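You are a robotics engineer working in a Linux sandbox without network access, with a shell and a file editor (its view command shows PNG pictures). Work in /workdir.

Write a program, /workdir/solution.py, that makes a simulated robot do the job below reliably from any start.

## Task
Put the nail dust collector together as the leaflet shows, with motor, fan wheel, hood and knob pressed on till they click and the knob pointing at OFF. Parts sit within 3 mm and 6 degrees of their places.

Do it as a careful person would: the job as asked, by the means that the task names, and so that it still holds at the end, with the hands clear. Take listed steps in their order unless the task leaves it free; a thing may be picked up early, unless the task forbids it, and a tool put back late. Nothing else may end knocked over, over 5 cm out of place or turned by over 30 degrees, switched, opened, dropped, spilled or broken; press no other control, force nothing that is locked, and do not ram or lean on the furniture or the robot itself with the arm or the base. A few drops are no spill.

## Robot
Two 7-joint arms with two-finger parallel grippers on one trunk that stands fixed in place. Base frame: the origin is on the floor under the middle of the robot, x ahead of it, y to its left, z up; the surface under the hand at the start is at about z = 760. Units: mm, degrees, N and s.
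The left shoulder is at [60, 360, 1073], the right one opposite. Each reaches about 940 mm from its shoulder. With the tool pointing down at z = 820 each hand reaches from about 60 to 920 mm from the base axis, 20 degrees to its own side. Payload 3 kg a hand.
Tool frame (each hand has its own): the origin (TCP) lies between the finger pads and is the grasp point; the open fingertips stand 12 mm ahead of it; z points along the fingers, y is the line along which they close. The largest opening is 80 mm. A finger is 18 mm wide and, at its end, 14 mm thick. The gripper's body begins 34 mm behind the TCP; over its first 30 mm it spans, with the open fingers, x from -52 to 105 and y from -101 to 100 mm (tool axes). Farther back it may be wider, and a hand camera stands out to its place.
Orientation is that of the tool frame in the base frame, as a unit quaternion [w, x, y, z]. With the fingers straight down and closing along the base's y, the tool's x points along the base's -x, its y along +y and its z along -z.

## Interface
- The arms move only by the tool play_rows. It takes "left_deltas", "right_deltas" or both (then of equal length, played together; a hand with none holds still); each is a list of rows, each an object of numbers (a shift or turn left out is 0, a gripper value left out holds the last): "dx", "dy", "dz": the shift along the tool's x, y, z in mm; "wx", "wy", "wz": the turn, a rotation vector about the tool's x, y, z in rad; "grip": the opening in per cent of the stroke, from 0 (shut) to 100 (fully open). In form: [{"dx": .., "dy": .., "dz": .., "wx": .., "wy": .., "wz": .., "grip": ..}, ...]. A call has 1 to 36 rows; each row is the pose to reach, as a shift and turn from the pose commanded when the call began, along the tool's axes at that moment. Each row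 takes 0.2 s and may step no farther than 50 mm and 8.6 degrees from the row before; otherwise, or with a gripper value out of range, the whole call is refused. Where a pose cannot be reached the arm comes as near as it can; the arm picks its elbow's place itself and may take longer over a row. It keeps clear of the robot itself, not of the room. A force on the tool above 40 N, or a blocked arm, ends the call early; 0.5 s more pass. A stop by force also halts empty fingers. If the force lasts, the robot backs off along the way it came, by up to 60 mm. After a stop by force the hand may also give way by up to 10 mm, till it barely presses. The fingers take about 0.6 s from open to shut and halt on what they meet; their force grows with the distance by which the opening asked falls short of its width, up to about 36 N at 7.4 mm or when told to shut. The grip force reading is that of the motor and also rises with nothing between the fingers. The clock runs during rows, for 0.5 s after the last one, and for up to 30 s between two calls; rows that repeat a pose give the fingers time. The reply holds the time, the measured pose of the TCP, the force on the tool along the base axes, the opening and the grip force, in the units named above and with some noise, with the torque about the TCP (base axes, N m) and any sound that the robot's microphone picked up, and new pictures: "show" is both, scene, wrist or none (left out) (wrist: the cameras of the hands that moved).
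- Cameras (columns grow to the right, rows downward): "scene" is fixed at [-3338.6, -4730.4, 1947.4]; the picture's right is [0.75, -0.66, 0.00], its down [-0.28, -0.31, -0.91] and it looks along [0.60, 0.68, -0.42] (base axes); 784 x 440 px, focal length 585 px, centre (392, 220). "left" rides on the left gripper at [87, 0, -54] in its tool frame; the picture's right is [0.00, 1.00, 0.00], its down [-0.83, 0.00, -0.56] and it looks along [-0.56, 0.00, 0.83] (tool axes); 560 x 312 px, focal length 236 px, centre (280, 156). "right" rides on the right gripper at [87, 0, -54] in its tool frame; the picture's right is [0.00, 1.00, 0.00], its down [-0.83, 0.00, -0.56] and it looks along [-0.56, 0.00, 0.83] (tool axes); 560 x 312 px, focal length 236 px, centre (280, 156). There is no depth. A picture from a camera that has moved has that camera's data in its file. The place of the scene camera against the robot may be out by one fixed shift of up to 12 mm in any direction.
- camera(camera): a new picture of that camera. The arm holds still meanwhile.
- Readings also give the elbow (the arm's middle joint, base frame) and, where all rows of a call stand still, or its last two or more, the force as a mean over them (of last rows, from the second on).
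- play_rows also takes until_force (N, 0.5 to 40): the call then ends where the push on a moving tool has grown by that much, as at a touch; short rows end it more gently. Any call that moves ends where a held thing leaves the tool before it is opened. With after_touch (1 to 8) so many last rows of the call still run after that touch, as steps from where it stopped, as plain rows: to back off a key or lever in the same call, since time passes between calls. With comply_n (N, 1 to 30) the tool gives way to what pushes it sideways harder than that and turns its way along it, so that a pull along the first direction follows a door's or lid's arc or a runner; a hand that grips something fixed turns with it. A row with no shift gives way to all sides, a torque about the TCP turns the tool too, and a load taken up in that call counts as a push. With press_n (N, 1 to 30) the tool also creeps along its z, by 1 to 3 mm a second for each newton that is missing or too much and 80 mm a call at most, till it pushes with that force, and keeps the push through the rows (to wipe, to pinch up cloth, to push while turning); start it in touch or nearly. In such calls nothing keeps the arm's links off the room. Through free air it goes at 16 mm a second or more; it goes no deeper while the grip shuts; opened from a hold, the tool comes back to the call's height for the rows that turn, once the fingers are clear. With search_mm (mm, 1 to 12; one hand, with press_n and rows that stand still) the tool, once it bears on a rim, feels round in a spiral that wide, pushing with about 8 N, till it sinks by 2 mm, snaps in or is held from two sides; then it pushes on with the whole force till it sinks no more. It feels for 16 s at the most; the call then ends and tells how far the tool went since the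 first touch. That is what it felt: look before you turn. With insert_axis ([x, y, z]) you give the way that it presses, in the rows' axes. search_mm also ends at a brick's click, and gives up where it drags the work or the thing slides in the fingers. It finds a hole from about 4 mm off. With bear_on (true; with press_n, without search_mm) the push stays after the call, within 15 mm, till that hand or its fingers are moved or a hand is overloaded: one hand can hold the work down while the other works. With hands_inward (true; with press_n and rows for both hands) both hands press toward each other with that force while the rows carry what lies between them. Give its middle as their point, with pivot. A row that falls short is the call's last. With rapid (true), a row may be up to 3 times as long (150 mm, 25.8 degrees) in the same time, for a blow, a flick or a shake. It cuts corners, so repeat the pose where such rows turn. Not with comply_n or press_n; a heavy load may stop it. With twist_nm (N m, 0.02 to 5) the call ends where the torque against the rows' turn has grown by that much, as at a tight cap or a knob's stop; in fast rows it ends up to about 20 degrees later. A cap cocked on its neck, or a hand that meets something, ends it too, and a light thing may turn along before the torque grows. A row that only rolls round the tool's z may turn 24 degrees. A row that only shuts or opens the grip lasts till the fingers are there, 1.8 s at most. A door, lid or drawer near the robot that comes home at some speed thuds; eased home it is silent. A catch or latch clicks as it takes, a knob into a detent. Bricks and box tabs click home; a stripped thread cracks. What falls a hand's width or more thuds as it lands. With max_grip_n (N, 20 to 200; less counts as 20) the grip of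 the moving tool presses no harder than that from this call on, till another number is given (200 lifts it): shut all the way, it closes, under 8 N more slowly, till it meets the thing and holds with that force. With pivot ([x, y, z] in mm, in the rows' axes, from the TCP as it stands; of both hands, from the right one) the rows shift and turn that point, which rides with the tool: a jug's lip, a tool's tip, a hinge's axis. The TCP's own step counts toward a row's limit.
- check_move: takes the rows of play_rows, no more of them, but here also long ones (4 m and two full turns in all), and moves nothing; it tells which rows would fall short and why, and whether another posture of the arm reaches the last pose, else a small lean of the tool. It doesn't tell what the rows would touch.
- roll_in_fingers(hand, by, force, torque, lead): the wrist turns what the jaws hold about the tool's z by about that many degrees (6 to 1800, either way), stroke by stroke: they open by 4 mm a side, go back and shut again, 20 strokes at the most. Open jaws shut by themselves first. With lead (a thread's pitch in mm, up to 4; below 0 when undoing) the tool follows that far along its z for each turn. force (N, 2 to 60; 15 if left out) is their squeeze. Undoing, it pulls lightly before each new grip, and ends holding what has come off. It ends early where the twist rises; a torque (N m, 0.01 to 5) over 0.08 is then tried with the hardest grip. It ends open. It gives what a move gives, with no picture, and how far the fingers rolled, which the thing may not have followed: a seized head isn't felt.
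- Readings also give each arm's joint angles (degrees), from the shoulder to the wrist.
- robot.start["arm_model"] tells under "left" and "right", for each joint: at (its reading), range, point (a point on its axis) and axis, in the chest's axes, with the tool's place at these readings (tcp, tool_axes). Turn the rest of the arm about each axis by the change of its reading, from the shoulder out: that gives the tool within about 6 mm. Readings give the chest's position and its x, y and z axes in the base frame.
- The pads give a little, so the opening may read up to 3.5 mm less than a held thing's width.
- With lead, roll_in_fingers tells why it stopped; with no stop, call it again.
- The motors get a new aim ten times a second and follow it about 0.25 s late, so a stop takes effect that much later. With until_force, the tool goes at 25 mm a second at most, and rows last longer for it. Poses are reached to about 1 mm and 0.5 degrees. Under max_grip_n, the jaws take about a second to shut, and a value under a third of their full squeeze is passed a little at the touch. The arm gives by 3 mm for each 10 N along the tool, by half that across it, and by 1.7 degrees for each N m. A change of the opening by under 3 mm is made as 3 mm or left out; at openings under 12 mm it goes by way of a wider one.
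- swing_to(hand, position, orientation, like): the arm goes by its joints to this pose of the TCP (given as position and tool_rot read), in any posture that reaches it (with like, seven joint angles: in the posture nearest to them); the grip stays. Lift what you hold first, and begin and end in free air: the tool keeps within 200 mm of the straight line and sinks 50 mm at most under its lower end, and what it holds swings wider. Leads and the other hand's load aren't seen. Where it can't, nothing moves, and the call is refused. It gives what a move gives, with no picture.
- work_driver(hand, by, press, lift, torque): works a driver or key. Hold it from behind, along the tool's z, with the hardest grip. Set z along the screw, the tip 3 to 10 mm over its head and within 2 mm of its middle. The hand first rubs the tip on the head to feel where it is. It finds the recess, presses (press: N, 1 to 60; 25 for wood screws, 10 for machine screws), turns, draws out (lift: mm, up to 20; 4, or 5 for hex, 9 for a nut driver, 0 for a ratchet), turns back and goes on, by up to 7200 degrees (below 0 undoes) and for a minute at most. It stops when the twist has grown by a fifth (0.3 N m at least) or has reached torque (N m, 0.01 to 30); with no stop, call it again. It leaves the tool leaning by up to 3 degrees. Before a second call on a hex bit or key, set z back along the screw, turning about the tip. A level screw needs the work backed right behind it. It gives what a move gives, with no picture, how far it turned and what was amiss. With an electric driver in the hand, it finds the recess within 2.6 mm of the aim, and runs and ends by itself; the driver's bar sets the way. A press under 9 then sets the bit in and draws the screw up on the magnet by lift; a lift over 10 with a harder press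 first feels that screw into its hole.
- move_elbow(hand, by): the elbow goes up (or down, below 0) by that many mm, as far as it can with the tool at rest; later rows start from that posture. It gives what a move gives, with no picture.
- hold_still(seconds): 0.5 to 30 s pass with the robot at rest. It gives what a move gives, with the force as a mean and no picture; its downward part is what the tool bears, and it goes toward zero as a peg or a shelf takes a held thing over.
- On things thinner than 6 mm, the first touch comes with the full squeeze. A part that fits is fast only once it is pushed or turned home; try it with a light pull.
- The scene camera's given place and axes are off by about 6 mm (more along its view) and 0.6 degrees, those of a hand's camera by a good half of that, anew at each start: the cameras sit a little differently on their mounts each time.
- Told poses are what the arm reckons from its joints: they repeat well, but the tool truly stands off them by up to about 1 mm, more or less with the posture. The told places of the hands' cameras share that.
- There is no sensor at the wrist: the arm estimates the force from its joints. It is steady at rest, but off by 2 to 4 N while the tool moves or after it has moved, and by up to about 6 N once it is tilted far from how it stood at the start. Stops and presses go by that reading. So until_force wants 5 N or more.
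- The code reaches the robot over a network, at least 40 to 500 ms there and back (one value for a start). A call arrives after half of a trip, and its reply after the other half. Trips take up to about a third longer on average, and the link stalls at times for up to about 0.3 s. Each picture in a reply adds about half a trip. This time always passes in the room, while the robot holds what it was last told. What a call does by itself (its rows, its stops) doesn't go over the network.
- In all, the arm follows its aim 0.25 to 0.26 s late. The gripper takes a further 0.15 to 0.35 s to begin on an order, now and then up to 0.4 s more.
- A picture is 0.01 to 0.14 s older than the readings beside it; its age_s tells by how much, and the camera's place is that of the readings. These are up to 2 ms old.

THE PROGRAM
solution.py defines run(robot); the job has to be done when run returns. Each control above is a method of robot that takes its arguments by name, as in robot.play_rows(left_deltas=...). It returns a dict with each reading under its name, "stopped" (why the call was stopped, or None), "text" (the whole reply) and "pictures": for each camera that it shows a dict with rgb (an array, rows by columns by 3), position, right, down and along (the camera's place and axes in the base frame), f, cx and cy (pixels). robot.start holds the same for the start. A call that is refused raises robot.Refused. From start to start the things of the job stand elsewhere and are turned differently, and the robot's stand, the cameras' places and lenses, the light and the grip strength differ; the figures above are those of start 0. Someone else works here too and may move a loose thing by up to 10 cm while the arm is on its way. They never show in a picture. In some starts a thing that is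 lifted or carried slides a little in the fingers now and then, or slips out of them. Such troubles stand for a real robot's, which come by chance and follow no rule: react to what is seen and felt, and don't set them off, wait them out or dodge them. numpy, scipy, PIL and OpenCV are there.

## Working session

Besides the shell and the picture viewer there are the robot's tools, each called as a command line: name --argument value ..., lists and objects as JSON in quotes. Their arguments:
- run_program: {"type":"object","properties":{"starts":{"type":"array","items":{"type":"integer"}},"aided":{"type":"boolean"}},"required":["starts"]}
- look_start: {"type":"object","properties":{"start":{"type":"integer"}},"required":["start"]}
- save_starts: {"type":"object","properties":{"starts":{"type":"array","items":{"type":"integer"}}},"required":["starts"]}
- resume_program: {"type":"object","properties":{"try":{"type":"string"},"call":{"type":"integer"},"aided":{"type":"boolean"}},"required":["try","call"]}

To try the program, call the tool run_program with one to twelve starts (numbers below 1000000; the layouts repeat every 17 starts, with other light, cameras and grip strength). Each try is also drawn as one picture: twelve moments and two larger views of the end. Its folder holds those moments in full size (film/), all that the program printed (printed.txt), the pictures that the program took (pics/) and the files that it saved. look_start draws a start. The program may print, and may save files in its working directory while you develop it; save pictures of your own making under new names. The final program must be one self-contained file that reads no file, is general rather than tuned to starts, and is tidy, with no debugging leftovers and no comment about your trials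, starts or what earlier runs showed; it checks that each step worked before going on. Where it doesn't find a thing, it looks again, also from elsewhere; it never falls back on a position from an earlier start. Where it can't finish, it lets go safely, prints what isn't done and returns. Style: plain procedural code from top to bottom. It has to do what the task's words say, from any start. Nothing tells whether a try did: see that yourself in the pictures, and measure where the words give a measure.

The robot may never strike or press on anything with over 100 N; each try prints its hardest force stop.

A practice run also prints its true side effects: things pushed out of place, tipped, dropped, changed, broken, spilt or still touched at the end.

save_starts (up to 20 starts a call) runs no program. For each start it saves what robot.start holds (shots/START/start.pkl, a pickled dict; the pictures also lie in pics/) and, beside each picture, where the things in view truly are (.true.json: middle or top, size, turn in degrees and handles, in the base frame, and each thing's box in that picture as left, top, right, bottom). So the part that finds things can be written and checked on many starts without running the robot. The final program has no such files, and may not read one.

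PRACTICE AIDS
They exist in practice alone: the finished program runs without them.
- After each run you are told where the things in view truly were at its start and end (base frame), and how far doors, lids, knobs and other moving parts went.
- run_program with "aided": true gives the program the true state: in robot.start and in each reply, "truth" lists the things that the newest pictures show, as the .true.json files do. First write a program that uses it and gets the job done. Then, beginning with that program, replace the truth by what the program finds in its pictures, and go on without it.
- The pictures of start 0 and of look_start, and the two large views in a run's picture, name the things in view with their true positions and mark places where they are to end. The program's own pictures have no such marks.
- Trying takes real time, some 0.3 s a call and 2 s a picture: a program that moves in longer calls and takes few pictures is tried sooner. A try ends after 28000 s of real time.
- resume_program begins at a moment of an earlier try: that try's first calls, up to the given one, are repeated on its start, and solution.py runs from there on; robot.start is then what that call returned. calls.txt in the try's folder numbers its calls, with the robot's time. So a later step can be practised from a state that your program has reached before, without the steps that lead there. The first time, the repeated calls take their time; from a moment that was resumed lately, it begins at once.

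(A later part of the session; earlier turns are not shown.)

```bash
cd /workdir && cat src/a_base.py src/b_motion.py src/c_camera.py
```

```text
"""Assembles the nail dust collector: motor, fan wheel, guard, two filters, hood, knob.

Lengths are in mm, angles in degrees, forces in N. A pose is a 4x4 matrix in the base frame.
"""
import contextlib
import itertools

import cv2
import numpy as np
from scipy.optimize import least_squares
from scipy.spatial.transform import Rotation

HANDS = ("left", "right")
SIDE = {"left": 1, "right": -1}
UP = np.array([0.0, 0.0, 1.0])
FINGERS_DOWN = np.diag([-1.0, 1.0, -1.0, 1.0])
ROW_KEYS = ("dx", "dy", "dz", "wx", "wy", "wz")

# The arms and hands.
UPPER_ARM = 327.0
FOREARM = 393.0
WRIST_BEHIND_TCP = 207.0
WRIST_ASIDE = 88.0
MIN_STRETCH = 235.0
MAX_STRETCH = 706.0
MAX_ROLL = 166.0
USUAL_POSTURE = (0, 20, 0, 110, 0, 50, -45)
STROKE = 80.0
TIP = 12.0
FINGER_BLOCKS = ([(9, 0, 12), (9, 14, 12), (9, 0, -7), (9, 14, -7)],
                 [(9, 6, -7), (9, 14, -7), (11, 10, -25), (11, 26, -25), (11, 10, -36), (11, 27, -36)])
PAD_CORNER = np.array([8.7, 9.45, 9.5])
HAND_BODY = np.array([*itertools.product((-20, 0, 20), range(-100, 101, 20), (-34,)),
                      *itertools.product((-30, 30), range(-90, 91, 30), (-46,)),
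                      *itertools.product((-22, 0, 22), (-101, 101), (-55, -75, -95)),
                      *itertools.product((-52,), (-18, 18), (-47, -87)),
                      *itertools.product((73, 110), (-21, 21), (-50, -95))], float)

# Heights of the TCP over the desk: above the parts, and above everything on the desk.
TRAVEL_HEIGHT = 140.0
OVERVIEW_HEIGHT = 330.0
NOMINAL_DESK = 760.0

# The flattest view that is used (distance over height), and the views for calibrating a camera:
# height, roll, lean, and how far the hand stays short of the place.
MAX_SLANT = 2.2
CALIBRATION_VIEWS = ((250, 0, 0, 60), (190, 0, 22, 150), (200, 0, -15, 40), (190, 70, 0, 40), (190, -70, 0, 40), (170, -150, 0, 0))

# What the program knows at the moment; filled in by run().
state = {}


# ---------------------------------------------------------------- poses

def shift(x=0.0, y=0.0, z=0.0):
    pose = np.eye(4)
    pose[:3, 3] = x, y, z
    return pose


def turn(x=0.0, y=0.0, z=0.0):
    pose = np.eye(4)
    pose[:3, :3] = cv2.Rodrigues(np.radians([x, y, z]))[0]
    return pose


def inverse(pose):
    return np.linalg.inv(pose)


def apply(pose, points):
    return np.asarray(points, float) @ pose[:3, :3].T + pose[:3, 3]


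def apply_each(poses, points):
    return points @ poses[:, :3, :3].transpose(0, 2, 1) + poses[:, None, :3, 3]


def unit(vectors):
    return vectors / np.maximum(np.linalg.norm(vectors, axis=-1, keepdims=True), 1e-9)


def wrap(angle):
    return (angle + 180.0) % 360.0 - 180.0


def ramp(values, start, end):
    return np.clip((values - start) / (end - start), 0, 1)


def bearing(vector):
    return np.degrees(np.arctan2(vector[..., 1], vector[..., 0]))


def rotation_vector(pose):
    return Rotation.from_matrix(pose[:3, :3]).as_rotvec(degrees=True)


def lean_of(pose):
    """How an upright thing leans, as a rotation vector in x and y."""
    axis = pose[:3, 2]
    return unit(np.array([-axis[1], axis[0]])) * np.degrees(np.arctan2(np.hypot(*axis[:2]), axis[2]))


def tilt_of(pose):
    return np.degrees(np.arccos(np.clip(pose[..., 2, 2], -1, 1)))


def yaw_of(pose):
    return np.degrees(np.arctan2(pose[..., 1, 0] - pose[..., 0, 1], pose[..., 0, 0] + pose[..., 1, 1]))


def distance(one, other):
    return np.linalg.norm(one[:3, 3] - other[:3, 3])


def angle_between(one, other):
    return np.linalg.norm(rotation_vector(inverse(one) @ other))


# ---------------------------------------------------------------- moving the arms

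def play(hand, rows, **options):
    reply = state["robot"].play_rows(**{hand + "_deltas": rows}, **options)
    state["readings"].update(reply)
    state["clicked"] |= any(sound in str(reply.get("heard")) for sound in ("snap", "click"))
    return reply


def reading(hand, name):
    return np.array(state["readings"][hand + "_" + name], float)


def tool_pose(hand):
    pose = shift(*reading(hand, "position"))
    pose[:3, :3] = Rotation.from_quat(np.roll(reading(hand, "tool_rot"), -1)).as_matrix()
    return pose


def azimuth(hand, position):
    return bearing(position - state["shoulder"][hand])


def wrist_place(hand, tool):
    """Where a tool pose puts the wrist: behind the TCP and off the tool's axis toward the shoulder."""
    axis = tool[..., :3, 2]
    behind = tool[..., :3, 3] - WRIST_BEHIND_TCP * axis
    return behind + WRIST_ASIDE * unit(np.cross(axis, np.cross(state["shoulder"][hand] - behind, axis)))


def stretch(hand, tool):
    return np.linalg.norm(wrist_place(hand, tool) - state["shoulder"][hand], axis=-1)


def wrist_bend(hand, tool):
    """The angle between the tool and the forearm, with the elbow up."""
    line, reach = unit(wrist_place(hand, tool) - state["shoulder"][hand]), stretch(hand, tool)[..., None]
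    fold = np.arccos(np.clip((FOREARM ** 2 + reach ** 2 - UPPER_ARM ** 2) / (2 * FOREARM * reach), -1, 1))
    forearm = line * np.cos(fold) + unit(np.cross(line, np.cross(line, UP))) * np.sin(fold)
    return np.degrees(np.arccos(np.clip((forearm * tool[..., :3, 2]).sum(-1), -1, 1)))


def middle_yaw(hand, tool):
    """The tool's yaw at which the last joint stands in the middle of its range."""
    return azimuth(hand, tool[..., :3, 3]) - 45.0 * SIDE[hand]


def wrist_roll(hand, tool):
    return wrap(yaw_of(tool @ FINGERS_DOWN) - middle_yaw(hand, tool))


def path_coordinates(hand, tool):
    """Position, lean and yaw, with the yaw unwound so that paths keep within the last joint's range."""
    return np.r_[tool[:3, 3], lean_of(tool @ FINGERS_DOWN), middle_yaw(hand, tool) + wrist_roll(hand, tool)]


def row_to(start, goal):
    step = inverse(start) @ goal
    return dict(zip(ROW_KEYS, map(float, np.r_[step[:3, 3], np.radians(rotation_vector(step))])))


def move(hand, *goals, step=30.0, **options):
    """Takes the tool through the poses on straight lines; tells whether it got there unhindered."""
    corners = [path_coordinates(hand, pose) for pose in (tool_pose(hand), *goals)]
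    path = []
    for here, there in zip(corners, corners[1:]):
        way = there - here
        count = int(max(np.linalg.norm(way[:3]) / step, np.linalg.norm(way[3:]) / 7.0)) + 1
        stops = [here + way * min(index + 1, count) / count for index in range(count + 1)]
        path += [shift(*at[:3]) @ turn(*at[3:5]) @ turn(z=at[5]) @ FINGERS_DOWN for at in stops]
    for first in range(0, len(path) - 1, 35):
        batch = path[first:first + 36]
        stopped = play(hand, [row_to(tool_pose(hand), pose) for pose in batch], **options)["stopped"]
        if stopped or distance(tool_pose(hand), batch[-1]) > 5 or angle_between(tool_pose(hand), batch[-1]) > 3:
            return False
    return True


def touch_up(hand, goal):
    """Takes out what a long move left of error."""
    if distance(tool_pose(hand), goal) > 0.4 or angle_between(tool_pose(hand), goal) > 0.4:
        move(hand, goal)


def nudge(hand, way):
    """Shifts the commanded pose by a vector in the base frame, whatever the tool bears on."""
    start = tool_pose(hand)
    return play(hand, [row_to(start, shift(*way * share) @ start) for share in (1 / 3, 2 / 3, 1, 1)])


def set_opening(hand, opening):
    if abs(opening - reading(hand, "width")) > 1:
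        play(hand, [{"grip": 100.0 * min(opening, STROKE) / STROKE}] * 3)


def grasp(hand):
    """Shuts the fingers; where their tips catch on something, again from a little higher."""
    for _ in range(3):
        if not play(hand, [{"grip": 0.0}] * 3)["stopped"]:
            return
        nudge(hand, UP)


def at_height(tool, height):
    return shift(z=state["desk"] + height - tool[2, 3]) @ tool


def in_free_air(hand, tool):
    """The nearest pose at that height which is within easy reach and lets the hand turn clear of the leaflet."""
    leaflet, roll = state["poses"].get("leaflet"), wrist_roll(hand, tool)
    for _ in range(200):
        if leaflet is not None and apply(inverse(leaflet), tool[:3, 3])[0] < 165:
            way = leaflet[:3, 0]
        elif not MIN_STRETCH + 10 < stretch(hand, tool) < MAX_STRETCH - 3:
            way = turn(z=azimuth(hand, tool[:3, 3]))[:3, 0] * np.sign(MAX_STRETCH - 3 - stretch(hand, tool))
        else:
            break
        tool = shift(*3 * way) @ tool
    return tool @ turn(z=wrap(wrist_roll(hand, tool) - roll))


def rise(hand, height=TRAVEL_HEIGHT):
    tool = tool_pose(hand)
    return tool[2, 3] > state["desk"] + height - 5 or move(hand, in_free_air(hand, at_height(tool, height)))


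def travel(hand, goal, height=TRAVEL_HEIGHT):
    """Takes the tool up, across and down to a pose."""
    if distance(tool_pose(hand), goal) < 12 and angle_between(tool_pose(hand), goal) < 12:
        return move(hand, goal)
    above = in_free_air(hand, at_height(goal, max(height, goal[2, 3] - state["desk"])))
    return rise(hand, height) and move(hand, above, goal)


def mend_posture(hand):
    """Brings back an elbow that has wandered sideways over many moves, or an arm that has folded the other way."""
    robot, tool = state["robot"], tool_pose(hand)
    if abs(reading(hand, "joint angles")[2]) > 35:
        state["readings"].update(robot.move_elbow(hand=hand, by=200))
    if abs(reading(hand, "joint angles")[2]) > 65 and rise(hand, OVERVIEW_HEIGHT):
        position, orientation = reading(hand, "position"), reading(hand, "tool_rot")
        usual = np.array(USUAL_POSTURE) + SIDE[hand] * np.array([-azimuth(hand, position), 0, 0, 0, 0, 0, wrist_roll(hand, tool)])
        with contextlib.suppress(robot.Refused):
            state["readings"].update(robot.swing_to(hand=hand, position=position.tolist(), orientation=orientation.tolist(),
                                                    like=usual.tolist()))
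        move(hand, tool)


def approach(hand, goal):
    """Takes the empty hand to a pose among other things, stopping at a touch on the way down."""
    above = in_free_air(hand, at_height(goal, max(TRAVEL_HEIGHT, goal[2, 3] - state["desk"])))
    arrived = travel(hand, above)
    mend_posture(hand)
    return (arrived or travel(hand, above)) and move(hand, goal, step=5, until_force=12)


def park(hand):
    travel(hand, shift(*state["shoulder"][hand] + [320, 110 * SIDE[hand], 50]) @ FINGERS_DOWN)


def work_with(hand):
    """Gets the other arm out of this one's way."""
    if state["working"] != hand:
        park(state["working"])
        state["working"] = hand


# ---------------------------------------------------------------- cameras

def make_picture(hand, raw):
    told = shift(*raw["position"])
    told[:3, :3] = Rotation.from_matrix(np.c_[raw["right"], raw["down"], raw["along"]]).as_matrix()
    picture = {"hand": hand, "rgb": np.asarray(raw["rgb"], np.float32), "told": told, "told_f": raw["f"],
               "centre": np.array([raw["cx"], raw["cy"]]) - 0.5,
               "tool": tool_pose(hand), "opening": float(reading(hand, "width"))}
    return prepare(picture)


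def mounted(picture, mount):
    """The picture with its camera corrected by a shift, a turn and a change of focal length in per cent."""
    return dict(picture, camera=picture["told"] @ shift(*mount[:3]) @ turn(*mount[3:6]),
                f=picture["told_f"] * (1 + mount[6] / 100))


def colour_gains(picture):
    """Gains that make the speckled desk a neutral mid grey; the camera's last ones where too little of it shows."""
    blurred = cv2.blur(picture["rgb"], (9, 9))
    greyish = (blurred.min(2) > 70) & (blurred.max(2) < 1.4 * blurred.min(2))
    desk = cv2.erode(picture["speckle"] & greyish, np.ones((15, 15))) > 0
    if desk.sum() > 2000:
        state["balance"][picture["hand"]] = 170 / np.median(blurred[desk], 0)
    return state["balance"].get(picture["hand"], np.float32(1.0))


def prepare(picture):
    """Applies the camera's calibration and colour balance and marks the pixels that the fingers leave free."""
    picture = mounted(picture, state["mount"].get(picture["hand"], np.zeros(7)))
    picture["speckle"] = speckle(cv2.GaussianBlur(picture["rgb"].mean(2), (0, 0), 0.8), 4e-4)
    picture["smooth"] = cv2.GaussianBlur(picture["rgb"] * colour_gains(picture), (0, 0), 0.7)
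    picture["maps"] = {}
    picture["free"], picture["usable"] = np.ones((2, *picture["rgb"].shape[:2]), np.uint8)
    for side, corners in itertools.product((1, -1), FINGER_BLOCKS):
        block = (np.array(corners) + [0, picture["opening"] / 2, 0]) * [1, side, 1]
        cover(picture, picture["free"], apply(picture["tool"], np.r_[block, block * [-1, 1, 1]]),
              3 if picture["hand"] in state["mount"] else 14)
    return picture


def without_held(picture):
    """Masks the part that is in the fingers."""
    held = state["held"]
    for shape in SHAPES[kind_of(held["name"])] if held else ():
        cover(picture, picture["free"], apply(picture["tool"] @ held["pose"], shape["rings"].reshape(-1, 3)), 3)
    return picture


def with_housing(picture):
    """The picture with the housing's pose, and with the rim of its well masked so that no part is fitted to that."""
    housing, usable = state["poses"]["housing"], picture["usable"].copy()
    cv2.polylines(usable, [np.round(project(picture, apply(housing, RIM))).astype(np.int32)], True, 0, 3)
    return picture | {"housing": housing, "usable": usable}


def take_picture(hand):
    return make_picture(hand, state["robot"].camera(camera=hand)["pictures"][hand])


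def project(picture, points):
    local = (points - picture["camera"][:3, 3]) @ picture["camera"][:3, :3]
    return picture["centre"] + picture["f"] * local[..., :2] / np.maximum(local[..., 2:], 5.0)


def onto_plane(picture, pixels, z):
    eye = picture["camera"][:3, 3]
    rays = np.c_[(pixels - picture["centre"]) / picture["f"], np.ones(len(pixels))] @ picture["camera"][:3, :3].T
    return eye + rays * (z - eye[2]) / rays[:, 2:]


def sample(image, pixels, method=cv2.INTER_LINEAR):
    grid = pixels.astype(np.float32).reshape(len(pixels), -1, 2)
    return cv2.remap(image, grid, None, method).reshape(pixels.shape[:-1] + image.shape[2:])


def cover(picture, mask, points, margin):
    """Clears the mask where the convex body with these corners shows."""
    hull = cv2.convexHull(np.round(project(picture, points)).astype(np.int32))
    cv2.fillConvexPoly(mask, hull, 0)
    cv2.polylines(mask, [hull], True, 0, 2 * margin)


def in_sight(picture, points, pixels):
    """Which points are hidden neither by the fingers nor by the housing, where the picture tells its pose."""
    seen = sample(picture["free"], pixels, cv2.INTER_NEAREST) > 0
    if "housing" not in picture:
        return seen
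    eye, points = (apply(inverse(picture["housing"]), each) for each in (picture["camera"][:3, 3], points))
    through = points + (eye - points) * (WELL[2] - points[..., 2:]) / (eye[2] - points[..., 2:])
    down_well = (footprint_distance(through, WELL[:2], 0) < 0) & (footprint_distance(points, WELL[:2], 0) < 4)
    beside = footprint_distance(through[..., :2] - BODY["at"], BODY["half"], BODY["radius"]) > 0
    return seen & (down_well | beside | (points[..., 2] > BODY["high"] - 2))


def level_grid(centre, radius, z, cell):
    steps = np.arange(-radius, radius + cell / 2, cell)
    return np.stack(np.broadcast_arrays(centre[0] + steps[None], centre[1] + steps[:, None], z), -1)


def from_above(picture, image, grid, slant=MAX_SLANT):
    """The image laid onto a level grid, and where on the grid it is seen steeply enough."""
    pixels = project(picture, grid)
    rays = picture["camera"][:3, 3] - grid
    seen = sample(picture["free"], pixels, cv2.INTER_NEAREST) > 0
    return sample(image, pixels), seen & (np.linalg.norm(rays, axis=-1) < slant * rays[..., 2])


def speckle(grey, least):
    """Where an image shows the desk's speckled top."""
    grain = cv2.cornerMinEigenVal(grey / (cv2.blur(grey, (15, 15)) + 30), 7)
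    return cv2.morphologyEx((grain > least).astype(np.uint8), cv2.MORPH_CLOSE, np.ones((3, 3)))


def patch_offset(one, other, row, column, half, reach):
    """How far a patch of one map lies shifted in the other, or None without a clear match."""
    wide = half + reach
    score = cv2.matchTemplate(other[row - wide:row + wide + 1, column - wide:column + wide + 1],
                              one[row - half:row + half + 1, column - half:column + half + 1], cv2.TM_CCOEFF_NORMED)
    _, best, _, (u, v) = cv2.minMaxLoc(score)
    if best < 0.7 or min(u, v) == 0 or max(u, v) == 2 * reach:
        return None
    near = score[v - 1:v + 2, u - 1:u + 2]
    slope = np.array([near[1, 2] - near[1, 0], near[2, 1] - near[0, 1]]) / 2
    mixed = (near[2, 2] + near[0, 0] - near[2, 0] - near[0, 2]) / 4
    bend = np.array([[near[1, 2] + near[1, 0] - 2 * best, mixed], [mixed, near[2, 1] + near[0, 1] - 2 * best]])
    if np.linalg.eigvalsh(bend).max() > -0.04:
        return None
    return np.array([u, v]) - reach - np.linalg.solve(bend, slope)


def speckle_matches(pictures, centre, desk, reach):
    """Pixels at which pairs of pictures show the same spots of the desk."""
    half = 11
    grid = level_grid(centre, 330, desk, 1.0)
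    maps, usable = [], []
    for picture in pictures:
        grey, seen = from_above(picture, picture["rgb"].mean(2), grid, 1.9)
        maps.append(cv2.GaussianBlur(grey, (0, 0), 1.0))
        usable.append(cv2.erode(speckle(maps[-1], 6e-5) & seen, np.ones((2 * half + 1,) * 2)))
    matches = []
    for one, other in itertools.combinations(range(len(pictures)), 2):
        spots = np.argwhere((usable[one] & usable[other])[48:-48:14, 48:-48:14]) * 14 + 48
        pairs = []
        for row, column in spots[::len(spots) // 90 + 1]:
            offset = patch_offset(maps[one], maps[other], row, column, half, reach)
            if offset is not None:
                pairs.append([grid[row, column], grid[row, column] + np.r_[offset, 0]])
        if len(pairs) > 5:
            pairs = np.array(pairs)
            matches.append((one, other, project(pictures[one], pairs[:, 0]), project(pictures[other], pairs[:, 1])))
    return matches


def peak_position(steps, profile):
    index = 1 + np.argmax(profile[1:-1])
    before, top, after = profile[index - 1:index + 2]
    return steps[index] + (steps[1] - steps[0]) * np.clip((after - before) / (4 * top - 2 * before - 2 * after + 1e-9), -1, 1)


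def pad_corners(picture):
    """The outer, lower corner of each finger pad's face."""
    corner = PAD_CORNER + [0, picture["opening"] / 2, 0]
    return np.array([corner, corner * [1, -1, 1]])


def pad_pixels(pictures):
    """Where those two corners show in this camera."""
    picture = pictures[0]
    grey = cv2.GaussianBlur(np.median([each["rgb"].mean(2) for each in pictures], 0), (0, 0), 1.0)
    steps, along = np.arange(-4.5, 4.6, 0.15), np.arange(2.5, 7.0, 0.25)
    corners = pad_corners(picture)
    for corner in corners:
        outward = np.array([0, np.sign(corner[1]), 0])
        for across, edge in ((outward, -2 * UP), (UP, -outward), (outward, -1.5 * UP)):
            patch = corner + steps[:, None, None] * across + along[None, :, None] * edge
            profile = sample(grey, project(picture, apply(picture["tool"], patch)), cv2.INTER_CUBIC).mean(1)
            corner += across * peak_position(steps[2:-2], profile[4:] - profile[:-4])
    return project(picture, apply(picture["tool"], corners))


def mount_misfit(values, pictures, matches, pads):
    """Values: the mount's seven corrections, the desk's height, and a small error of each arm pose."""
    errors = values[8:].reshape(-1, 6)
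    views = [mounted(picture, values[:7] + np.r_[error, 0]) for picture, error in zip(pictures, errors)]
    misses = np.concatenate([project(views[other], onto_plane(views[one], here, values[7])) - there
                             for one, other, here, there in matches])
    misses /= 0.25 * (1 + (misses ** 2).sum(1, keepdims=True) / 0.04) ** 0.3
    expected = np.mean([project(mounted(each, values), apply(each["tool"], pad_corners(each))) for each in pictures], 0)
    pad_misses = [] if pads is None else (expected - pads).ravel() / 0.3
    return np.r_[misses.ravel(), pad_misses, values[:7] / [3, 3, 3, 0.4, 0.4, 0.4, 0.1],
                 (errors / [0.15, 0.15, 0.15, 0.03, 0.03, 0.03]).ravel()]


def solve_mount(pictures, centre):
    """The camera's true seat on the hand and the desk's height, or None if the desk was seen too little."""
    values = np.r_[np.zeros(7), state["desk"], np.zeros(6 * len(pictures))]
    pads = None
    for reach in (20, 4):
        matches = speckle_matches([mounted(picture, values) for picture in pictures], centre, values[7], reach)
        if len(matches) < 6:
            return None
        values = least_squares(mount_misfit, values, args=(pictures, matches, pads), max_nfev=20, x_scale="jac").x
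        pads = pad_pixels([mounted(picture, values) for picture in pictures])
    return values[:7], values[7]
```

```bash
cd /workdir && cat src/d_fit.py src/e_parts.py
```

```text
# ---------------------------------------------------------------- fitting shapes to pictures

def outline(block):
    """Points and outward normals round a block's footprint, a rectangle with rounded corners."""
    (half_x, half_y), radius = block["half"], block["radius"]
    hubs = np.array([(1, 1), (-1, 1), (-1, -1), (1, -1)]) * [half_x - radius, half_y - radius]
    centres, angles = [], []
    for index in range(4):
        here, there = hubs[index], hubs[(index + 1) % 4]
        round_count, straight_count = int(3 + radius / 2), int(np.linalg.norm(there - here) / 4)
        centres += [here] * round_count + [here + (there - here) * (k + 0.5) / straight_count for k in range(straight_count)]
        angles += [index + (k + 0.5) / round_count for k in range(round_count)] + [index + 1] * straight_count
    angles = np.array(angles) * np.pi / 2
    normals = np.c_[np.cos(angles), np.sin(angles), 0 * angles]
    return np.c_[np.array(centres) + block["at"], 0 * angles] + radius * normals, normals


def block(colour, half, radius, low, high, at=(0, 0), bevel=0.0, kind="solid"):
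    """An upright block of a part. Of a "hole" or a "top" only the upper rim counts; a "screen" only hides what is behind it."""
    made = {"colour": colour, "half": np.array(half, float), "radius": radius, "low": low, "high": high,
            "at": np.array(at, float), "kind": kind}
    points, normals = outline(made)
    levels = [(0, low), (0, high - bevel), (bevel, high)] if bevel else [(0, low), (0, high)]
    walls = [normals, unit(normals + UP)] if bevel else [normals]
    made["rings"] = np.array([points - inset * normals + z * UP for inset, z in levels])
    made["faces"] = np.array([0 * normals - UP, *walls, 0 * normals + UP])
    return made


def disc(colour, radius, low, high, **more):
    return block(colour, (radius, radius), radius, low, high, **more)


def silhouette(shape, eye):
    """Points, tangents and outward directions of a block's edges as seen from a place in its part's frame."""
    rings, faces = shape["rings"], shape["faces"]
    tangents = np.cross(UP, faces[1])
    if shape["kind"] in ("hole", "top"):
        return rings[-1], tangents, faces[1] * (1 if shape["kind"] == "top" else -1)
    found = []
    for ring, below, above in zip(rings, faces, faces[1:]):
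        rim = ((eye - ring) * below).sum(1) * ((eye - ring) * above).sum(1) < 0
        found.append((ring[rim], tangents[rim], (below + above)[rim]))
    facing = (unit(eye - rings[0]) * faces[1]).sum(1)
    rises = np.arange(1.5, rings[1, 0, 2] - rings[0, 0, 2] - 1, 3.0)[:, None] * UP
    for index in np.flatnonzero(facing * np.roll(facing, 1) < 0):
        index -= abs(facing[index - 1]) < abs(facing[index])
        found.append((rings[0, index] + rises, 0 * rises + UP, 0 * rises + faces[1, index]))
    return [np.concatenate(column) for column in zip(*found)]


def expected_edges(picture, blocks, pose):
    """For each block, the edge points that show and their outward normals in the picture. Blocks are listed from the top."""
    eye = apply(inverse(pose), picture["camera"][:3, 3])
    picture = dict(picture, free=picture["free"].copy())
    edges = []
    for shape in blocks if eye[2] > 0 else blocks[::-1]:
        if shape["kind"] != "screen" or eye[2] < 0:
            points, tangents, outward = silhouette(shape, eye)
            pixels, ahead, outside = (project(picture, apply(pose, points + 0.2 * way)) for way in (0, tangents, outward))
            normals = unit((ahead - pixels)[:, ::-1] * [1, -1])
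            normals *= np.sign(((outside - pixels) * normals).sum(1, keepdims=True))
            shown = in_sight(picture, apply(pose, points), pixels)
            if shown.any():
                edges.append((shape["colour"], points[shown], pixels[shown], normals[shown]))
        if shape["kind"] != "hole":
            cover(picture, picture["free"], apply(pose, shape["rings"].reshape(-1, 3)), 1)
    return edges


def edge_count(kind, picture, pose):
    return 1 + sum(len(points) for _, points, _, _ in expected_edges(picture, SHAPES[kind], pose))


def edge_offsets(picture, colour, pixels, normals, reach):
    """How far along each normal the thing's colour really ends; NaN where no edge shows."""
    steps = np.arange(-reach - 2.5, reach + 2.6, 0.5)
    lines = (pixels[:, None, None] + steps[:, None, None] * normals[:, None, None]
             + np.array([-1.0, 0.0, 1.0])[:, None] * (normals[:, ::-1] * [1, -1])[:, None, None])
    rgb = sample(picture["smooth"], lines).mean(2)
    contrast = np.linalg.norm(rgb[:, 6:-2] - rgb[:, 2:-6], axis=2)
    before, middle, after = contrast[:, :-2], contrast[:, 1:-1], contrast[:, 2:]
    leaving = 0.2
    if colour != "any":
        member = sample(colour_map(picture, colour), lines).mean(2)
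        leaving = np.clip(member[:, 1:-9] - member[:, 9:-1], 0, 1)
    usable = sample(picture["usable"], lines[:, 5:-5, 1], cv2.INTER_NEAREST)
    score = ((middle >= before) & (middle >= after)) * np.sqrt(middle) * leaving * usable
    index = np.arange(len(pixels)), np.argmax(score * np.exp(-(steps[5:-5] / reach) ** 2), 1)
    fine = (after - before)[index] / (4 * middle - 2 * before - 2 * after + 1e-6)[index]
    return np.where(score[index] > 0.6, steps[5:-5][index[1]] + 0.5 * fine, np.nan)


def nudged(pose, step, axes):
    """The pose shifted and turned by six small values, along and about the axes of another frame."""
    return axes @ shift(*step[:3]) @ turn(*step[3:]) @ inverse(axes) @ pose


def fit_pose(blocks, pictures, guess, slack, axes=None):
    """Pulls a shape onto the edges in the pictures. Slack says how far off the guess may be along each of the axes.

    Gives the pose and, for each picture, the share of its edges that were found in place.
    """
    axes = guess if axes is None else axes
    step = np.zeros(6)
    nearest = min(distance(picture["camera"], guess) / picture["f"] for picture in pictures)
    for reach in np.geomspace(np.clip(max(slack[:3]) / nearest, 4, 14), 2, 6):
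        pose = nudged(guess, step, axes)
        variants = [nudged(guess, step + 0.01 * way, axes) for way in np.eye(6)]
        slopes, offsets, owners = [np.zeros((0, 6))], [np.zeros(0)], []
        for index, picture in enumerate(pictures):
            for colour, points, pixels, normals in expected_edges(picture, blocks, pose):
                offsets.append(edge_offsets(picture, colour, pixels, normals, reach))
                slopes.append(np.array([((project(picture, apply(variant, points)) - pixels) * normals).sum(1)
                                        for variant in variants]).T / 0.01)
                owners += [index] * len(points)
        slopes, offsets = np.concatenate(slopes), np.nan_to_num(np.concatenate(offsets), nan=1e4)
        change = np.zeros(6)
        for scale in np.geomspace(reach / 2, reach / 6, 5):
            weighted = slopes.T / (1 + ((offsets - slopes @ change) / scale) ** 2) ** 1.5
            change = np.linalg.solve(weighted @ slopes + np.diag(1 / np.square(slack)),
                                     weighted @ offsets - step / np.square(slack))
        step += change
    in_place = np.bincount(owners, np.abs(offsets - slopes @ change) < 0.9, len(pictures))
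    return nudged(guess, step, axes), in_place / np.maximum(np.bincount(owners, minlength=len(pictures)), 15)


def colour_map(picture, colour):
    """How much each pixel looks like one of the colours that tell the things apart."""
    if colour not in picture["maps"]:
        red, green, blue = np.moveaxis(np.log(picture["smooth"] + 15), 2, 0)
        light = np.log(picture["smooth"].mean(2) + 15)
        grey = ramp(np.hypot(red - green, blue - green), 0.24, 0.13)
        recipes = {
            "darker": lambda: -light / 0.4,
            "lighter": lambda: light / 0.3,
            "bluer": lambda: (blue - red) / 0.4,
            "orange": lambda: ramp(red - blue, 0.3, 1.0) * ramp(green - blue, 0.1, 0.35),
            "brass": lambda: ramp(green - blue, 0.04, 0.2) * ramp(red - blue, -0.1, 0.1),
            "not brass": lambda: 1 - colour_map(picture, "brass"),
            "red": lambda: cv2.dilate(ramp(red - green, 0.05, 0.2), np.ones((5, 5))),
            "pink": lambda: ramp(red - green, 0.04, 0.15) * ramp(red - green, 0.55, 0.4) * ramp(blue - green, -0.2, -0.08),
            "blue": lambda: ramp(blue - red, 0.25, 0.5) * ramp(blue - green, 0.06, 0.14),
            "deep blue": lambda: ramp(blue - red, 0.55, 0.9) * ramp(blue - green, 0.15, 0.3),
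            "amber": lambda: ramp(red - blue, 0.25, 0.55) * ramp(green - blue, 0.05, 0.2),
            "teal": lambda: ramp(green - red, 0.15, 0.3),
            "board": lambda: ramp(blue - red, 0.1, 0.2) * np.maximum(ramp(light, 4.4, 4.7), colour_map(picture, "teal")),
            "black": lambda: ramp(light, 4.9, 4.5) * ramp(np.abs(blue - green), 0.35, 0.2) * ramp(red - green, 0.3, 0.1),
            "charcoal": lambda: colour_map(picture, "black") * (1 - colour_map(picture, "teal")),
            "paper": lambda: ramp(blue - green, 0.06, 0.0) * grey * ramp(light, 5.3, 5.0),
            "shaded paper": lambda: 0.6 * np.maximum(colour_map(picture, "paper"), colour_map(picture, "black")),
            "steel": lambda: grey * ramp(light, 4.4, 4.7),
            "white": lambda: grey * ramp(light, 4.8, 5.15),
            "plain": lambda: ramp(cv2.medianBlur(np.hypot(*np.gradient(light)), 3), 0.03, 0.012),
            "cream": lambda: ramp(red - blue, 0.05, 0.13) * ramp(red - green, 0.2, 0.12) * ramp(light, 4.4, 4.7),
            "speckled": lambda: picture["speckle"] * cv2.blur(grey * ramp(light, 4.3, 4.7), (5, 5)),
            "ground": lambda: np.maximum(colour_map(picture, "board"), colour_map(picture, "speckled")),
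            "bare board": lambda: colour_map(picture, "board") * ramp(blue - red, 0.2, 0.3),
            "faintly plain": lambda: 0.45 * colour_map(picture, "plain"),
            "plain charcoal": lambda: colour_map(picture, "charcoal") * cv2.dilate(colour_map(picture, "plain"), np.ones((7, 7))),
            "plain steel": lambda: colour_map(picture, "steel") * colour_map(picture, "plain"),
            "plain white": lambda: colour_map(picture, "white") * colour_map(picture, "plain"),
        }
        picture["maps"][colour] = recipes[colour]().astype(np.float32)
    return picture["maps"][colour]


def footprint_distance(points, half, radius):
    """Signed distance in the plane from a rounded rectangle."""
    beyond = np.abs(points[..., :2]) - half + radius
    return np.linalg.norm(np.maximum(beyond, 0), axis=-1) + np.minimum(beyond.max(-1), 0) - radius


def patch(colour, share, z, half, radius=0.0, at=(0, 0), band=99.0):
    """A level area, or a band along its border, that has a colour: the share runs from a poor match to a full one."""
    return {"colour": colour, "share": share, "z": z, "half": half, "radius": radius, "at": at, "band": band}


def patch_mask(area, points):
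    inside = -footprint_distance(points[..., :2] - area["at"], area["half"], area["radius"])
    return (inside >= 0) & (inside <= area["band"])


def stands_free(pose):
    """Tells whether a part stands upright at the desk's level, and not in the housing."""
    housing = state["poses"].get("housing")
    return pose[2, 2] > 0.95 and pose[2, 3] < state["desk"] + 20 and (housing is None or distance(pose, housing) > 75)


def eye_height(picture, pose):
    return apply(inverse(pose), picture["camera"][:3, 3])[2]


def end_match(kind, picture, pose):
    """From 0 to 1, how well the end of a round part that faces the camera looks like its top or its underside."""
    height, rim = eye_height(picture, pose), SHAPES[kind][-1]["rings"][0]
    if kind == "knob" and abs(height - 8) > 50:
        face = np.concatenate([rim * share for share in (0.15, 0.35, 0.55)]) + 16 * UP * (height > 0)
        light = sample(colour_map(picture, "lighter"), project(picture, apply(pose, face)))
        marked = ramp(light.max() - np.median(light), 0.9, 1.7)
        return marked if height > 0 else 1 - marked
    if height > 60:
        return ramp(fit_pose(SHAPES[kind][:1], [picture], pose, np.full(6, 0.5))[1][0], 0.1, 0.6)
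    if kind == "wheel" and height < -60:
        ring = apply(pose, 0.6 * rim)
        pixels = project(picture, ring)
        return 0.85 * ramp(np.mean([1, *sample(colour_map(picture, "plain"), pixels)[in_sight(picture, ring, pixels)]]), 0.3, 0.7)
    return 0.85


def colour_match(kind, picture, pose):
    """How well the picture's colours fit a thing at that pose, from 0 to 1."""
    if kind in PAINT and not stands_free(pose):
        shown, coloured = painted_area(kind, picture, pose[None])
        return ramp((coloured[0] + 80) / (shown[0] + 80), 0.15, 0.4) * (end_match(kind, picture, pose) if kind in ROUND else 1)
    match = 1.0
    for area in LOOKS[kind]:
        points = level_grid(area["at"], max(area["half"]), area["z"], 1.5)
        pixels = project(picture, apply(pose, points[patch_mask(area, points)]))
        seen = sample(picture["free"], pixels, cv2.INTER_NEAREST) > 0
        share = sample(colour_map(picture, area["colour"]), pixels)[seen].sum() / max(seen.sum(), 1)
        match *= ramp(share, *area["share"]) if seen.mean() > 0.2 else 0.5
    return match


def skin(shape):
    """Points on a block and their normals, scaled by area. A "hole" has only walls, a "top" only ends, a "frame" open ends."""
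    rim, walls, height = shape["rings"][0], shape["faces"][1], shape["high"] - shape["low"]
    widths = np.linalg.norm(np.roll(rim, 1, 0) - np.roll(rim, -1, 0), axis=1, keepdims=True) / 2
    pieces = []
    if shape["kind"] != "top":
        pieces += [(rim[k::2] + (0.25 + k / 2) * height * UP, (walls * widths)[k::2] * height) for k in (0, 1)]
    if shape["kind"] == "frame":
        pieces += [((rim - 1.5 * walls)[::2] + height * UP, 12 * widths[::2] * UP)]
    elif shape["kind"] != "hole":
        steps = np.linspace(-8 / 9, 8 / 9, 9)
        spots = np.array([*itertools.product(steps, steps, (0,))]) * [*shape["half"], 0]
        spots = spots[footprint_distance(spots, shape["half"], shape["radius"]) < 0] + [*shape["at"], 0]
        area = np.prod(shape["half"] * 2 / 9)
        pieces += [(spots + shape[end] * UP, 0 * spots + sign * area * UP) for end, sign in (("low", -1), ("high", 1))]
    return [np.concatenate(column) for column in zip(*pieces)]


def painted_area(kind, picture, poses):
    """For each pose of a part: how much of its coloured skin would show, and how much of that has the colour."""
    shown = coloured = 0
    for shape in PAINT[kind]:
        points, normals = (apply_each(poses, each) for each in skin(shape))
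        pixels = project(picture, points)
        facing = (unit(picture["camera"][:3, 3] - points) * (normals - poses[:, None, :3, 3])).sum(2)
        area = np.maximum(facing, 0) * in_sight(picture, points, pixels)
        shown += area.sum(1)
        coloured += (area * sample(colour_map(picture, shape["colour"]), pixels)).sum(1)
    return shown, coloured


def likely_poses(kind, picture, centre, radius, count):
    """Level poses near a place at which the picture has a thing's pattern of colours, the best first."""
    size = max(max(np.abs(area["at"]) + area["half"]) for area in LOOKS[kind])
    cell = 2.0 if size < 40 else 4.0
    z = state["desk"] + RESTING_HEIGHT[kind]
    local = level_grid((0, 0), cell * int(1.3 * size / cell), 0.0, cell)
    layers = []
    for area in LOOKS[kind]:
        member, seen = from_above(picture, colour_map(picture, area["colour"]), level_grid(centre, radius, z + area["z"], cell))
        layers.append(np.where(seen, member, np.float32(np.mean(area["share"]))))
    yaws = np.zeros(1) if kind in ROUND else np.arange(0, SYMMETRY[kind], 7.5)
    scores = np.ones((len(yaws),) + layers[0].shape, np.float32)
    for (index, yaw), (area, layer) in itertools.product(enumerate(yaws), list(zip(LOOKS[kind], layers))):
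        kernel = patch_mask(area, apply(turn(z=-yaw), local)).astype(np.float32)
        share = cv2.filter2D(layer, -1, kernel / kernel.sum(), borderType=cv2.BORDER_CONSTANT)
        scores[index] *= np.tanh(np.maximum((share - area["share"][0]) / (area["share"][1] - area["share"][0]), 0))
    grid, poses = level_grid(centre, radius, z, cell), []
    while len(poses) < count and scores.max() > 0.03:
        index, row, column = np.unravel_index(scores.argmax(), scores.shape)
        poses.append(shift(*grid[row, column]) @ turn(z=yaws[index]))
        near = np.linalg.norm(grid - grid[row, column], axis=-1) < 25
        scores[(np.abs(wrap(yaws - yaws[index])) < 40)[:, None, None] & near] = 0
    return poses


def turned_to_mark(pictures, knob):
    """The knob's pose, turned so that its -y runs along the white mark."""
    yaws = np.arange(-184.0, 185.0, 2.0)
    lines = np.array([apply(knob @ turn(z=yaw), [(x, -y, 16) for x in (-1, 0, 1) for y in range(3, 11)]) for yaw in yaws])
    light = sum(sample(colour_map(picture, "lighter"), project(picture, lines)).mean(1) * ramp(eye_height(picture, knob), 30, 90)
                for picture in pictures)
    return knob @ turn(z=peak_position(yaws, light))


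def squared_to_mark(picture, knob):
    """The knob's pose, turned a little so that its y runs exactly between the long edges of the mark."""
    across, along = np.arange(-4.5, 4.6, 0.15), np.arange(-10.5, -2, 0.5)
    points = np.stack(np.broadcast_arrays(across, along[:, None], 16.4), -1)
    for _ in range(3):
        light = sample(picture["smooth"].mean(2), project(picture, apply(knob, points)), cv2.INTER_CUBIC)
        middles = [(peak_position(across[3:-3], slope) + peak_position(across[3:-3], -slope)) / 2
                   for slope in light[:, 6:] - light[:, :-6]]
        knob = knob @ turn(z=-np.degrees(np.arctan(np.polyfit(along, middles, 1)[0])))
    return knob


def share_in_view(kind, picture, pose):
    points = apply(pose, np.concatenate([shape["rings"][-1] for shape in SHAPES[kind] if shape["kind"] != "screen"]))
    rays = picture["camera"][:3, 3] - points
    steep = np.linalg.norm(rays, axis=1) < MAX_SLANT * rays[:, 2]
    return np.mean(steep & in_sight(picture, points, project(picture, points)))


def match(kind, pictures, guess, slack, axes=None):
    """Fits a thing to those pictures that show it; gives a score from 0 to 1, led by the close ones, and the pose."""
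    pictures = [picture for picture in pictures if share_in_view(kind, picture, guess) > 0.15]
    if not pictures:
        return 0.0, guess
    if kind == "knob":
        marked = turned_to_mark(pictures, fit_pose(SHAPES[kind][1:], pictures, guess, slack, axes)[0])
        guess = guess @ turn(z=yaw_of(inverse(guess) @ marked))
    pose, edges = fit_pose(state["shapes"][kind], pictures, guess, slack, axes)
    sizes = np.array([SHAPES[kind][-1]["half"].max() * picture["f"] / distance(picture["camera"], pose) for picture in pictures])
    shares = np.array([share_in_view(kind, picture, pose) for picture in pictures])
    weights = shares ** 2 * (sizes / 17) ** 3
    score = weights @ (edges * [colour_match(kind, picture, pose) for picture in pictures]) / (weights.sum() + 0.02)
    return score * (ramp(shares.sum(), 0.3, 1.2) if kind in ROLLERS else 1), pose


def best_of(fits):
    return max(fits, key=lambda each: each[0])


def best_first(fits):
    return sorted(fits, key=lambda each: -each[0])


def search(kind, pictures, centre, radius):
    """Poses at which the pictures show a thing of that kind, each with its score, the best first."""
    seen = [match(kind, [picture], guess, RESTING_SLACK[kind])
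            for picture in pictures for guess in likely_poses(kind, picture, centre, radius, 4)]
    distinct = []
    for score, pose in best_first(seen):
        if score > 0.15 and not any(distance(pose, other) < 12 and angle_between(pose, other) < 15 for other in distinct):
            distinct.append(pose)
    return best_first(match(kind, pictures, pose, RESTING_SLACK[kind]) for pose in distinct[:8])


# ---------------------------------------------------------------- the parts

# A part's origin is the middle of its underside. The housing's lies under the motor's seat, with x toward
# the controls and y from OFF toward MAX.
WELL = np.array([59.0, 49.0, 70.0])
LEDGE = np.array([54.0, 46.0, 56.0])
RIM = [(61, 51, 70), (-61, 51, 70), (-61, -51, 70), (61, -51, 70)]
BODY = block("lighter", (100, 70), 14, 0, 66, at=(22, 0), bevel=2)
SEATS = {"motor": (0, 0, 7.6), "wheel": (0, 0, 30), "guard": (0, 0, 53.6), "filter 1": (-34, 0, 56.6),
         "filter 2": (34, 0, 56.6), "hood": (0, 0, 66), "knob": (96, -16, 66)}
SHAPES = {
    "housing": [disc("any", 10, 66, 76, at=(96, -16), kind="screen"),
                block("any", (64, 54), 2, 66, 70, kind="screen"),
                disc("darker", 2.4, 66, 66.2, at=(96, -37), kind="top"),
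                disc("darker", 2.6, 66, 66.2, at=(96, 44), kind="top"),
                BODY],
    "motor": [disc("any", 3, 22.5, 34, bevel=0.6), disc("any", 18, 20.3, 22.2, bevel=1.3),
              disc("not brass", 18, 15.6, 20.3), disc("brass", 18, 8.5, 15.6), disc("any", 18, 0, 8.5, kind="screen")],
    "wheel": [disc("any", 11, 3, 21, bevel=0.7), disc("orange", 43, 0, 2.8)],
    "guard": [block("any", (7, 45.5), 1.5, 3, 15, bevel=1), block("darker", (60.4, 50.4), 3, 0, 3)],
    "filter": [block("lighter", (22.8, 46.8), 0.5, 0, 22, kind="hole"), block("bluer", (25.9, 49.9), 2, 0, 22)],
    "hood": [block("any", (54, 14), 11, 19, 35.4, at=(0, -40), bevel=3.8), block("pink", (68, 58), 3.5, 0, 19)],
    "knob": [block("lighter", (1.8, 5.8), 0.2, 16, 16.4, at=(0, -6.2), kind="top"), disc("darker", 13.9, 0, 16, bevel=1)],
    "leaflet": [*(block("any", (210, 8), 1, z, z + 30, at=(-210, 0.525 * z - 88), kind="screen") for z in range(0, 270, 30)),
                block("cream", (210, 96), 1, 0, 1, at=(-210, 0), kind="top")],
}
# The pattern of colours that a thing shows from above as it stands on the desk.
LOOKS = {
    "housing": [patch("plain white", (0.35, 0.7), 66, (24, 64), at=(93, 0)),
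                patch("plain white", (0.15, 0.6), 66, (97, 67), 12, at=(22, 0), band=10),
                patch("plain white", (0.9, 0.45), 66, (112, 82), 22, at=(22, 0), band=8),
                patch("red", (-0.7, 0.3), 66, (5, 5), at=(96, -37))],
    "motor": [patch("steel", (0.35, 0.7), 22, (16, 16), 16, band=10), patch("plain", (0.0, 0.45), 22, (14, 14), 14, band=6),
              patch("plain", (1.0, 0.55), 26, (4, 4), 4), patch("plain steel", (0.6, 0.25), 22, (25, 25), 25, band=7),
              patch("ground", (0.05, 0.35), 12, (42, 42), 42, band=12)],
    "wheel": [patch("orange", (0.5, 0.95), 5, (41, 41), 41), patch("orange", (0.6, 0.1), 5, (56, 56), 56, band=8)],
    "guard": [patch("black", (0.55, 0.88), 3, (59, 49)), patch("black", (0.4, 0.9), 3, (59, 49), band=6),
              patch("ground", (0.25, 0.7), 3, (76, 66), band=12)],
    "filter": [patch("paper", (0.4, 0.8), 21, (20, 44)), patch("blue", (0.0, 0.4), 22, (27, 51), band=4)],
    "hood": [patch("pink", (0.4, 0.85), 19, (66, 38), at=(0, 18)), patch("pink", (0.7, 0.15), 35, (48, 10), at=(0, -40)),
             patch("pink", (0.8, 0.35), 15, (83, 73), band=10)],
    "knob": [patch("charcoal", (0.4, 0.72), 16, (13, 13), 13), patch("steel", (0.0, 0.1), 16, (11, 11), 11),
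             patch("ground", (0.3, 0.75), 9, (28, 28), 28, band=8)],
    "leaflet": [patch("cream", (0.4, 0.85), 1, (22, 90), at=(-24, 0)), patch("ground", (0.3, 0.8), 1, (12, 95), at=(14, 0)),
                patch("ground", (0.1, 0.7), 1, (40, 8), at=(-40, -106))],
}
# The coloured surfaces by which a part is known however it lies.
PAINT = {
    "motor": [disc("amber", 18, 8.5, 15.6, kind="hole"), disc("faintly plain", 13, 0, 22, kind="top")],
    "wheel": [disc("orange", 42, 0, 10)],
    "guard": [block("black", (60, 50), 3, 0, 4, kind="top")],
    "filter": [block("deep blue", (26, 50), 2, 0, 22, kind="frame"), block("shaded paper", (22, 46), 1, 1, 21, kind="top")],
    "hood": [block("pink", (68, 58), 3.5, 0, 19, kind="hole"), block("pink", (68, 41), 1, 19, 19, at=(0, 17), kind="top")],
    "knob": [disc("plain charcoal", 14, 0, 16)],
}
# The turn after which a thing is the same again, the height over the desk at which it is looked for,
# and how far off a first sighting may be (x, y, z, and turns about them).
SYMMETRY = {"housing": 360, "motor": 0, "wheel": 0, "guard": 180, "filter": 180, "hood": 360, "knob": 360, "leaflet": 360}
BOARD = 6.0
RESTING_HEIGHT = dict.fromkeys(SHAPES, BOARD) | {"housing": 0.0, "leaflet": 0.0, "guard": 10.0}
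RESTING_SLACK = dict.fromkeys(SHAPES, (8, 8, 3, 3, 3, 10)) | {
    "housing": (10, 10, 0.5, 0.001, 0.001, 10), "leaflet": (10, 10, 0.1, 0.001, 0.001, 10), "guard": (12, 12, 3, 6, 6, 10)}

# Where the fingertips go on a part; how the hand may be turned, set off, raised and tipped sideways there;
# the fingers' opening when they approach it, hold it and let it go; and how far over its seat they do that.
ALL_ROUND = range(0, 360, 30)
SIDEWAYS = range(-25, 26, 5)
PLAIN_GRIP = {"spins": ALL_ROUND, "leans": range(-30, 31, 6), "offsets": (0,), "raises": (0,), "tips": (0,), "gap": 0}
GRIPS = {
    "motor": PLAIN_GRIP | {"at": (0, 0, 23.7), "open": 20, "width": 6, "release": 14},
    "wheel": PLAIN_GRIP | {"at": (0, 0, 15.8), "open": 34, "width": 22, "release": 28},
    "guard": PLAIN_GRIP | {"at": (0, 0, 4), "spins": (90, 270), "offsets": range(-30, 31, 15), "tips": SIDEWAYS,
                           "open": 24, "width": 14, "release": 22},
    "filter": PLAIN_GRIP | {"at": (0, 0, 7.5), "spins": (90, 270), "offsets": range(-30, 31, 15), "tips": SIDEWAYS,
                            "raises": (0, 7.5), "open": 62, "width": 52, "release": 54.6, "gap": 7.5},
    "hood": PLAIN_GRIP | {"at": (0, -40, 20.5), "spins": (0, 180), "offsets": range(-24, 25, 12), "tips": SIDEWAYS,
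                          "open": 40, "width": 28, "release": 38},
    "knob": PLAIN_GRIP | {"at": (0, 0, 2.5), "spins": (-40, -20, 0, 20, 40, 140, 160, 180, 200, 220), "raises": (0, 5),
                          "open": 40, "width": 28, "release": 34},
}
PADS = shift(z=TIP - 4)
REGRIP_COST = 10.0
MAX_RISK = 33.0
ROUND = ("motor", "wheel", "knob")
# The parts that can roll, and the tilts at which they come to rest.
ROLLERS = {"motor": (0, 90, 142), "knob": (0, 90, 180)}
# How a toppled part can be held: the width, frames with y across its sides, ends, shaft or edge,
# and how far the fingertips reach past these.
ACROSS = (turn(x=90), turn(x=-90))
HOLDS = {
    "motor": [(36, [shift(z=z) @ turn(z=spin) for z in (3, 7, 11, 17) for spin in ALL_ROUND], 5.5),
              (22.2, [shift(z=11.1) @ across for across in ACROSS], -4.5),
              (6, [shift(z=31) @ turn(z=spin) for spin in ALL_ROUND], 4)],
    "knob": [(28, [shift(z=z) @ turn(z=spin) for z in (2, 5, 8, 12) for spin in ALL_ROUND], 5.5),
             (16, [shift(z=8) @ across for across in ACROSS], 2)],
    "wheel": [(13, [turn(z=spin) @ shift(36, 0, 6.5) @ across for spin in ALL_ROUND for across in ACROSS], 8)],
    "guard": [(3, [shift(x, y, 1.5) @ across for x in (-53, -25, 25, 53) for y in (-43, 0, 43) for across in ACROSS], 8)],
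    "filter": [(22, [shift(x, y, 11) @ across for x, y in ((-22, 0), (22, 0), (0, -46), (0, 46)) for across in ACROSS], 8)],
    "hood": [(19, [shift(x, y, 9.5) @ across for x, y in ((-64, 0), (64, 0), (0, 54)) for across in ACROSS], 8),
             (35, [shift(0, -51, 17.6) @ across for across in ACROSS], 9)],
}
# How far askew the fingers may close on a toppled part, what it costs to let it go at a tilt (up to 49 degrees
# it falls upright), and the steepest tilt that is still of use.
SKEWS = (0, 12, -12, 24, -24)
LAYING_COSTS = {0: 10, 15: 11, 30: 13, 42: 18, 49: 24, 90: 35, 100: 39, 110: 44, 130: 50}
STEEPEST_LAYING = dict.fromkeys(HOLDS, 49) | {"motor": 130, "knob": 110}
# Heights in the housing at which a part is lined up, and at which it first meets its seat's rim.
LINE_UP_HEIGHT = 92.0
ENTRY_HEIGHT = {"motor": 14, "wheel": 42, "guard": 70, "filter 1": 70, "filter 2": 70, "hood": 79, "knob": 76}
# How low a part can lie in the well, with the parts before it fitted.
WELL_FLOOR = {"motor": 7, "wheel": 7, "guard": 30, "filter": 56, "hood": 66, "knob": 66}
# The height at which shut fingertips press on the parts that click.
PRESS_HEIGHT = {"motor": 34, "wheel": 21, "hood": 19, "knob": 16.4}
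PRESS_FORCE = 35.0
GUIDE_FORCE = 15.0
```

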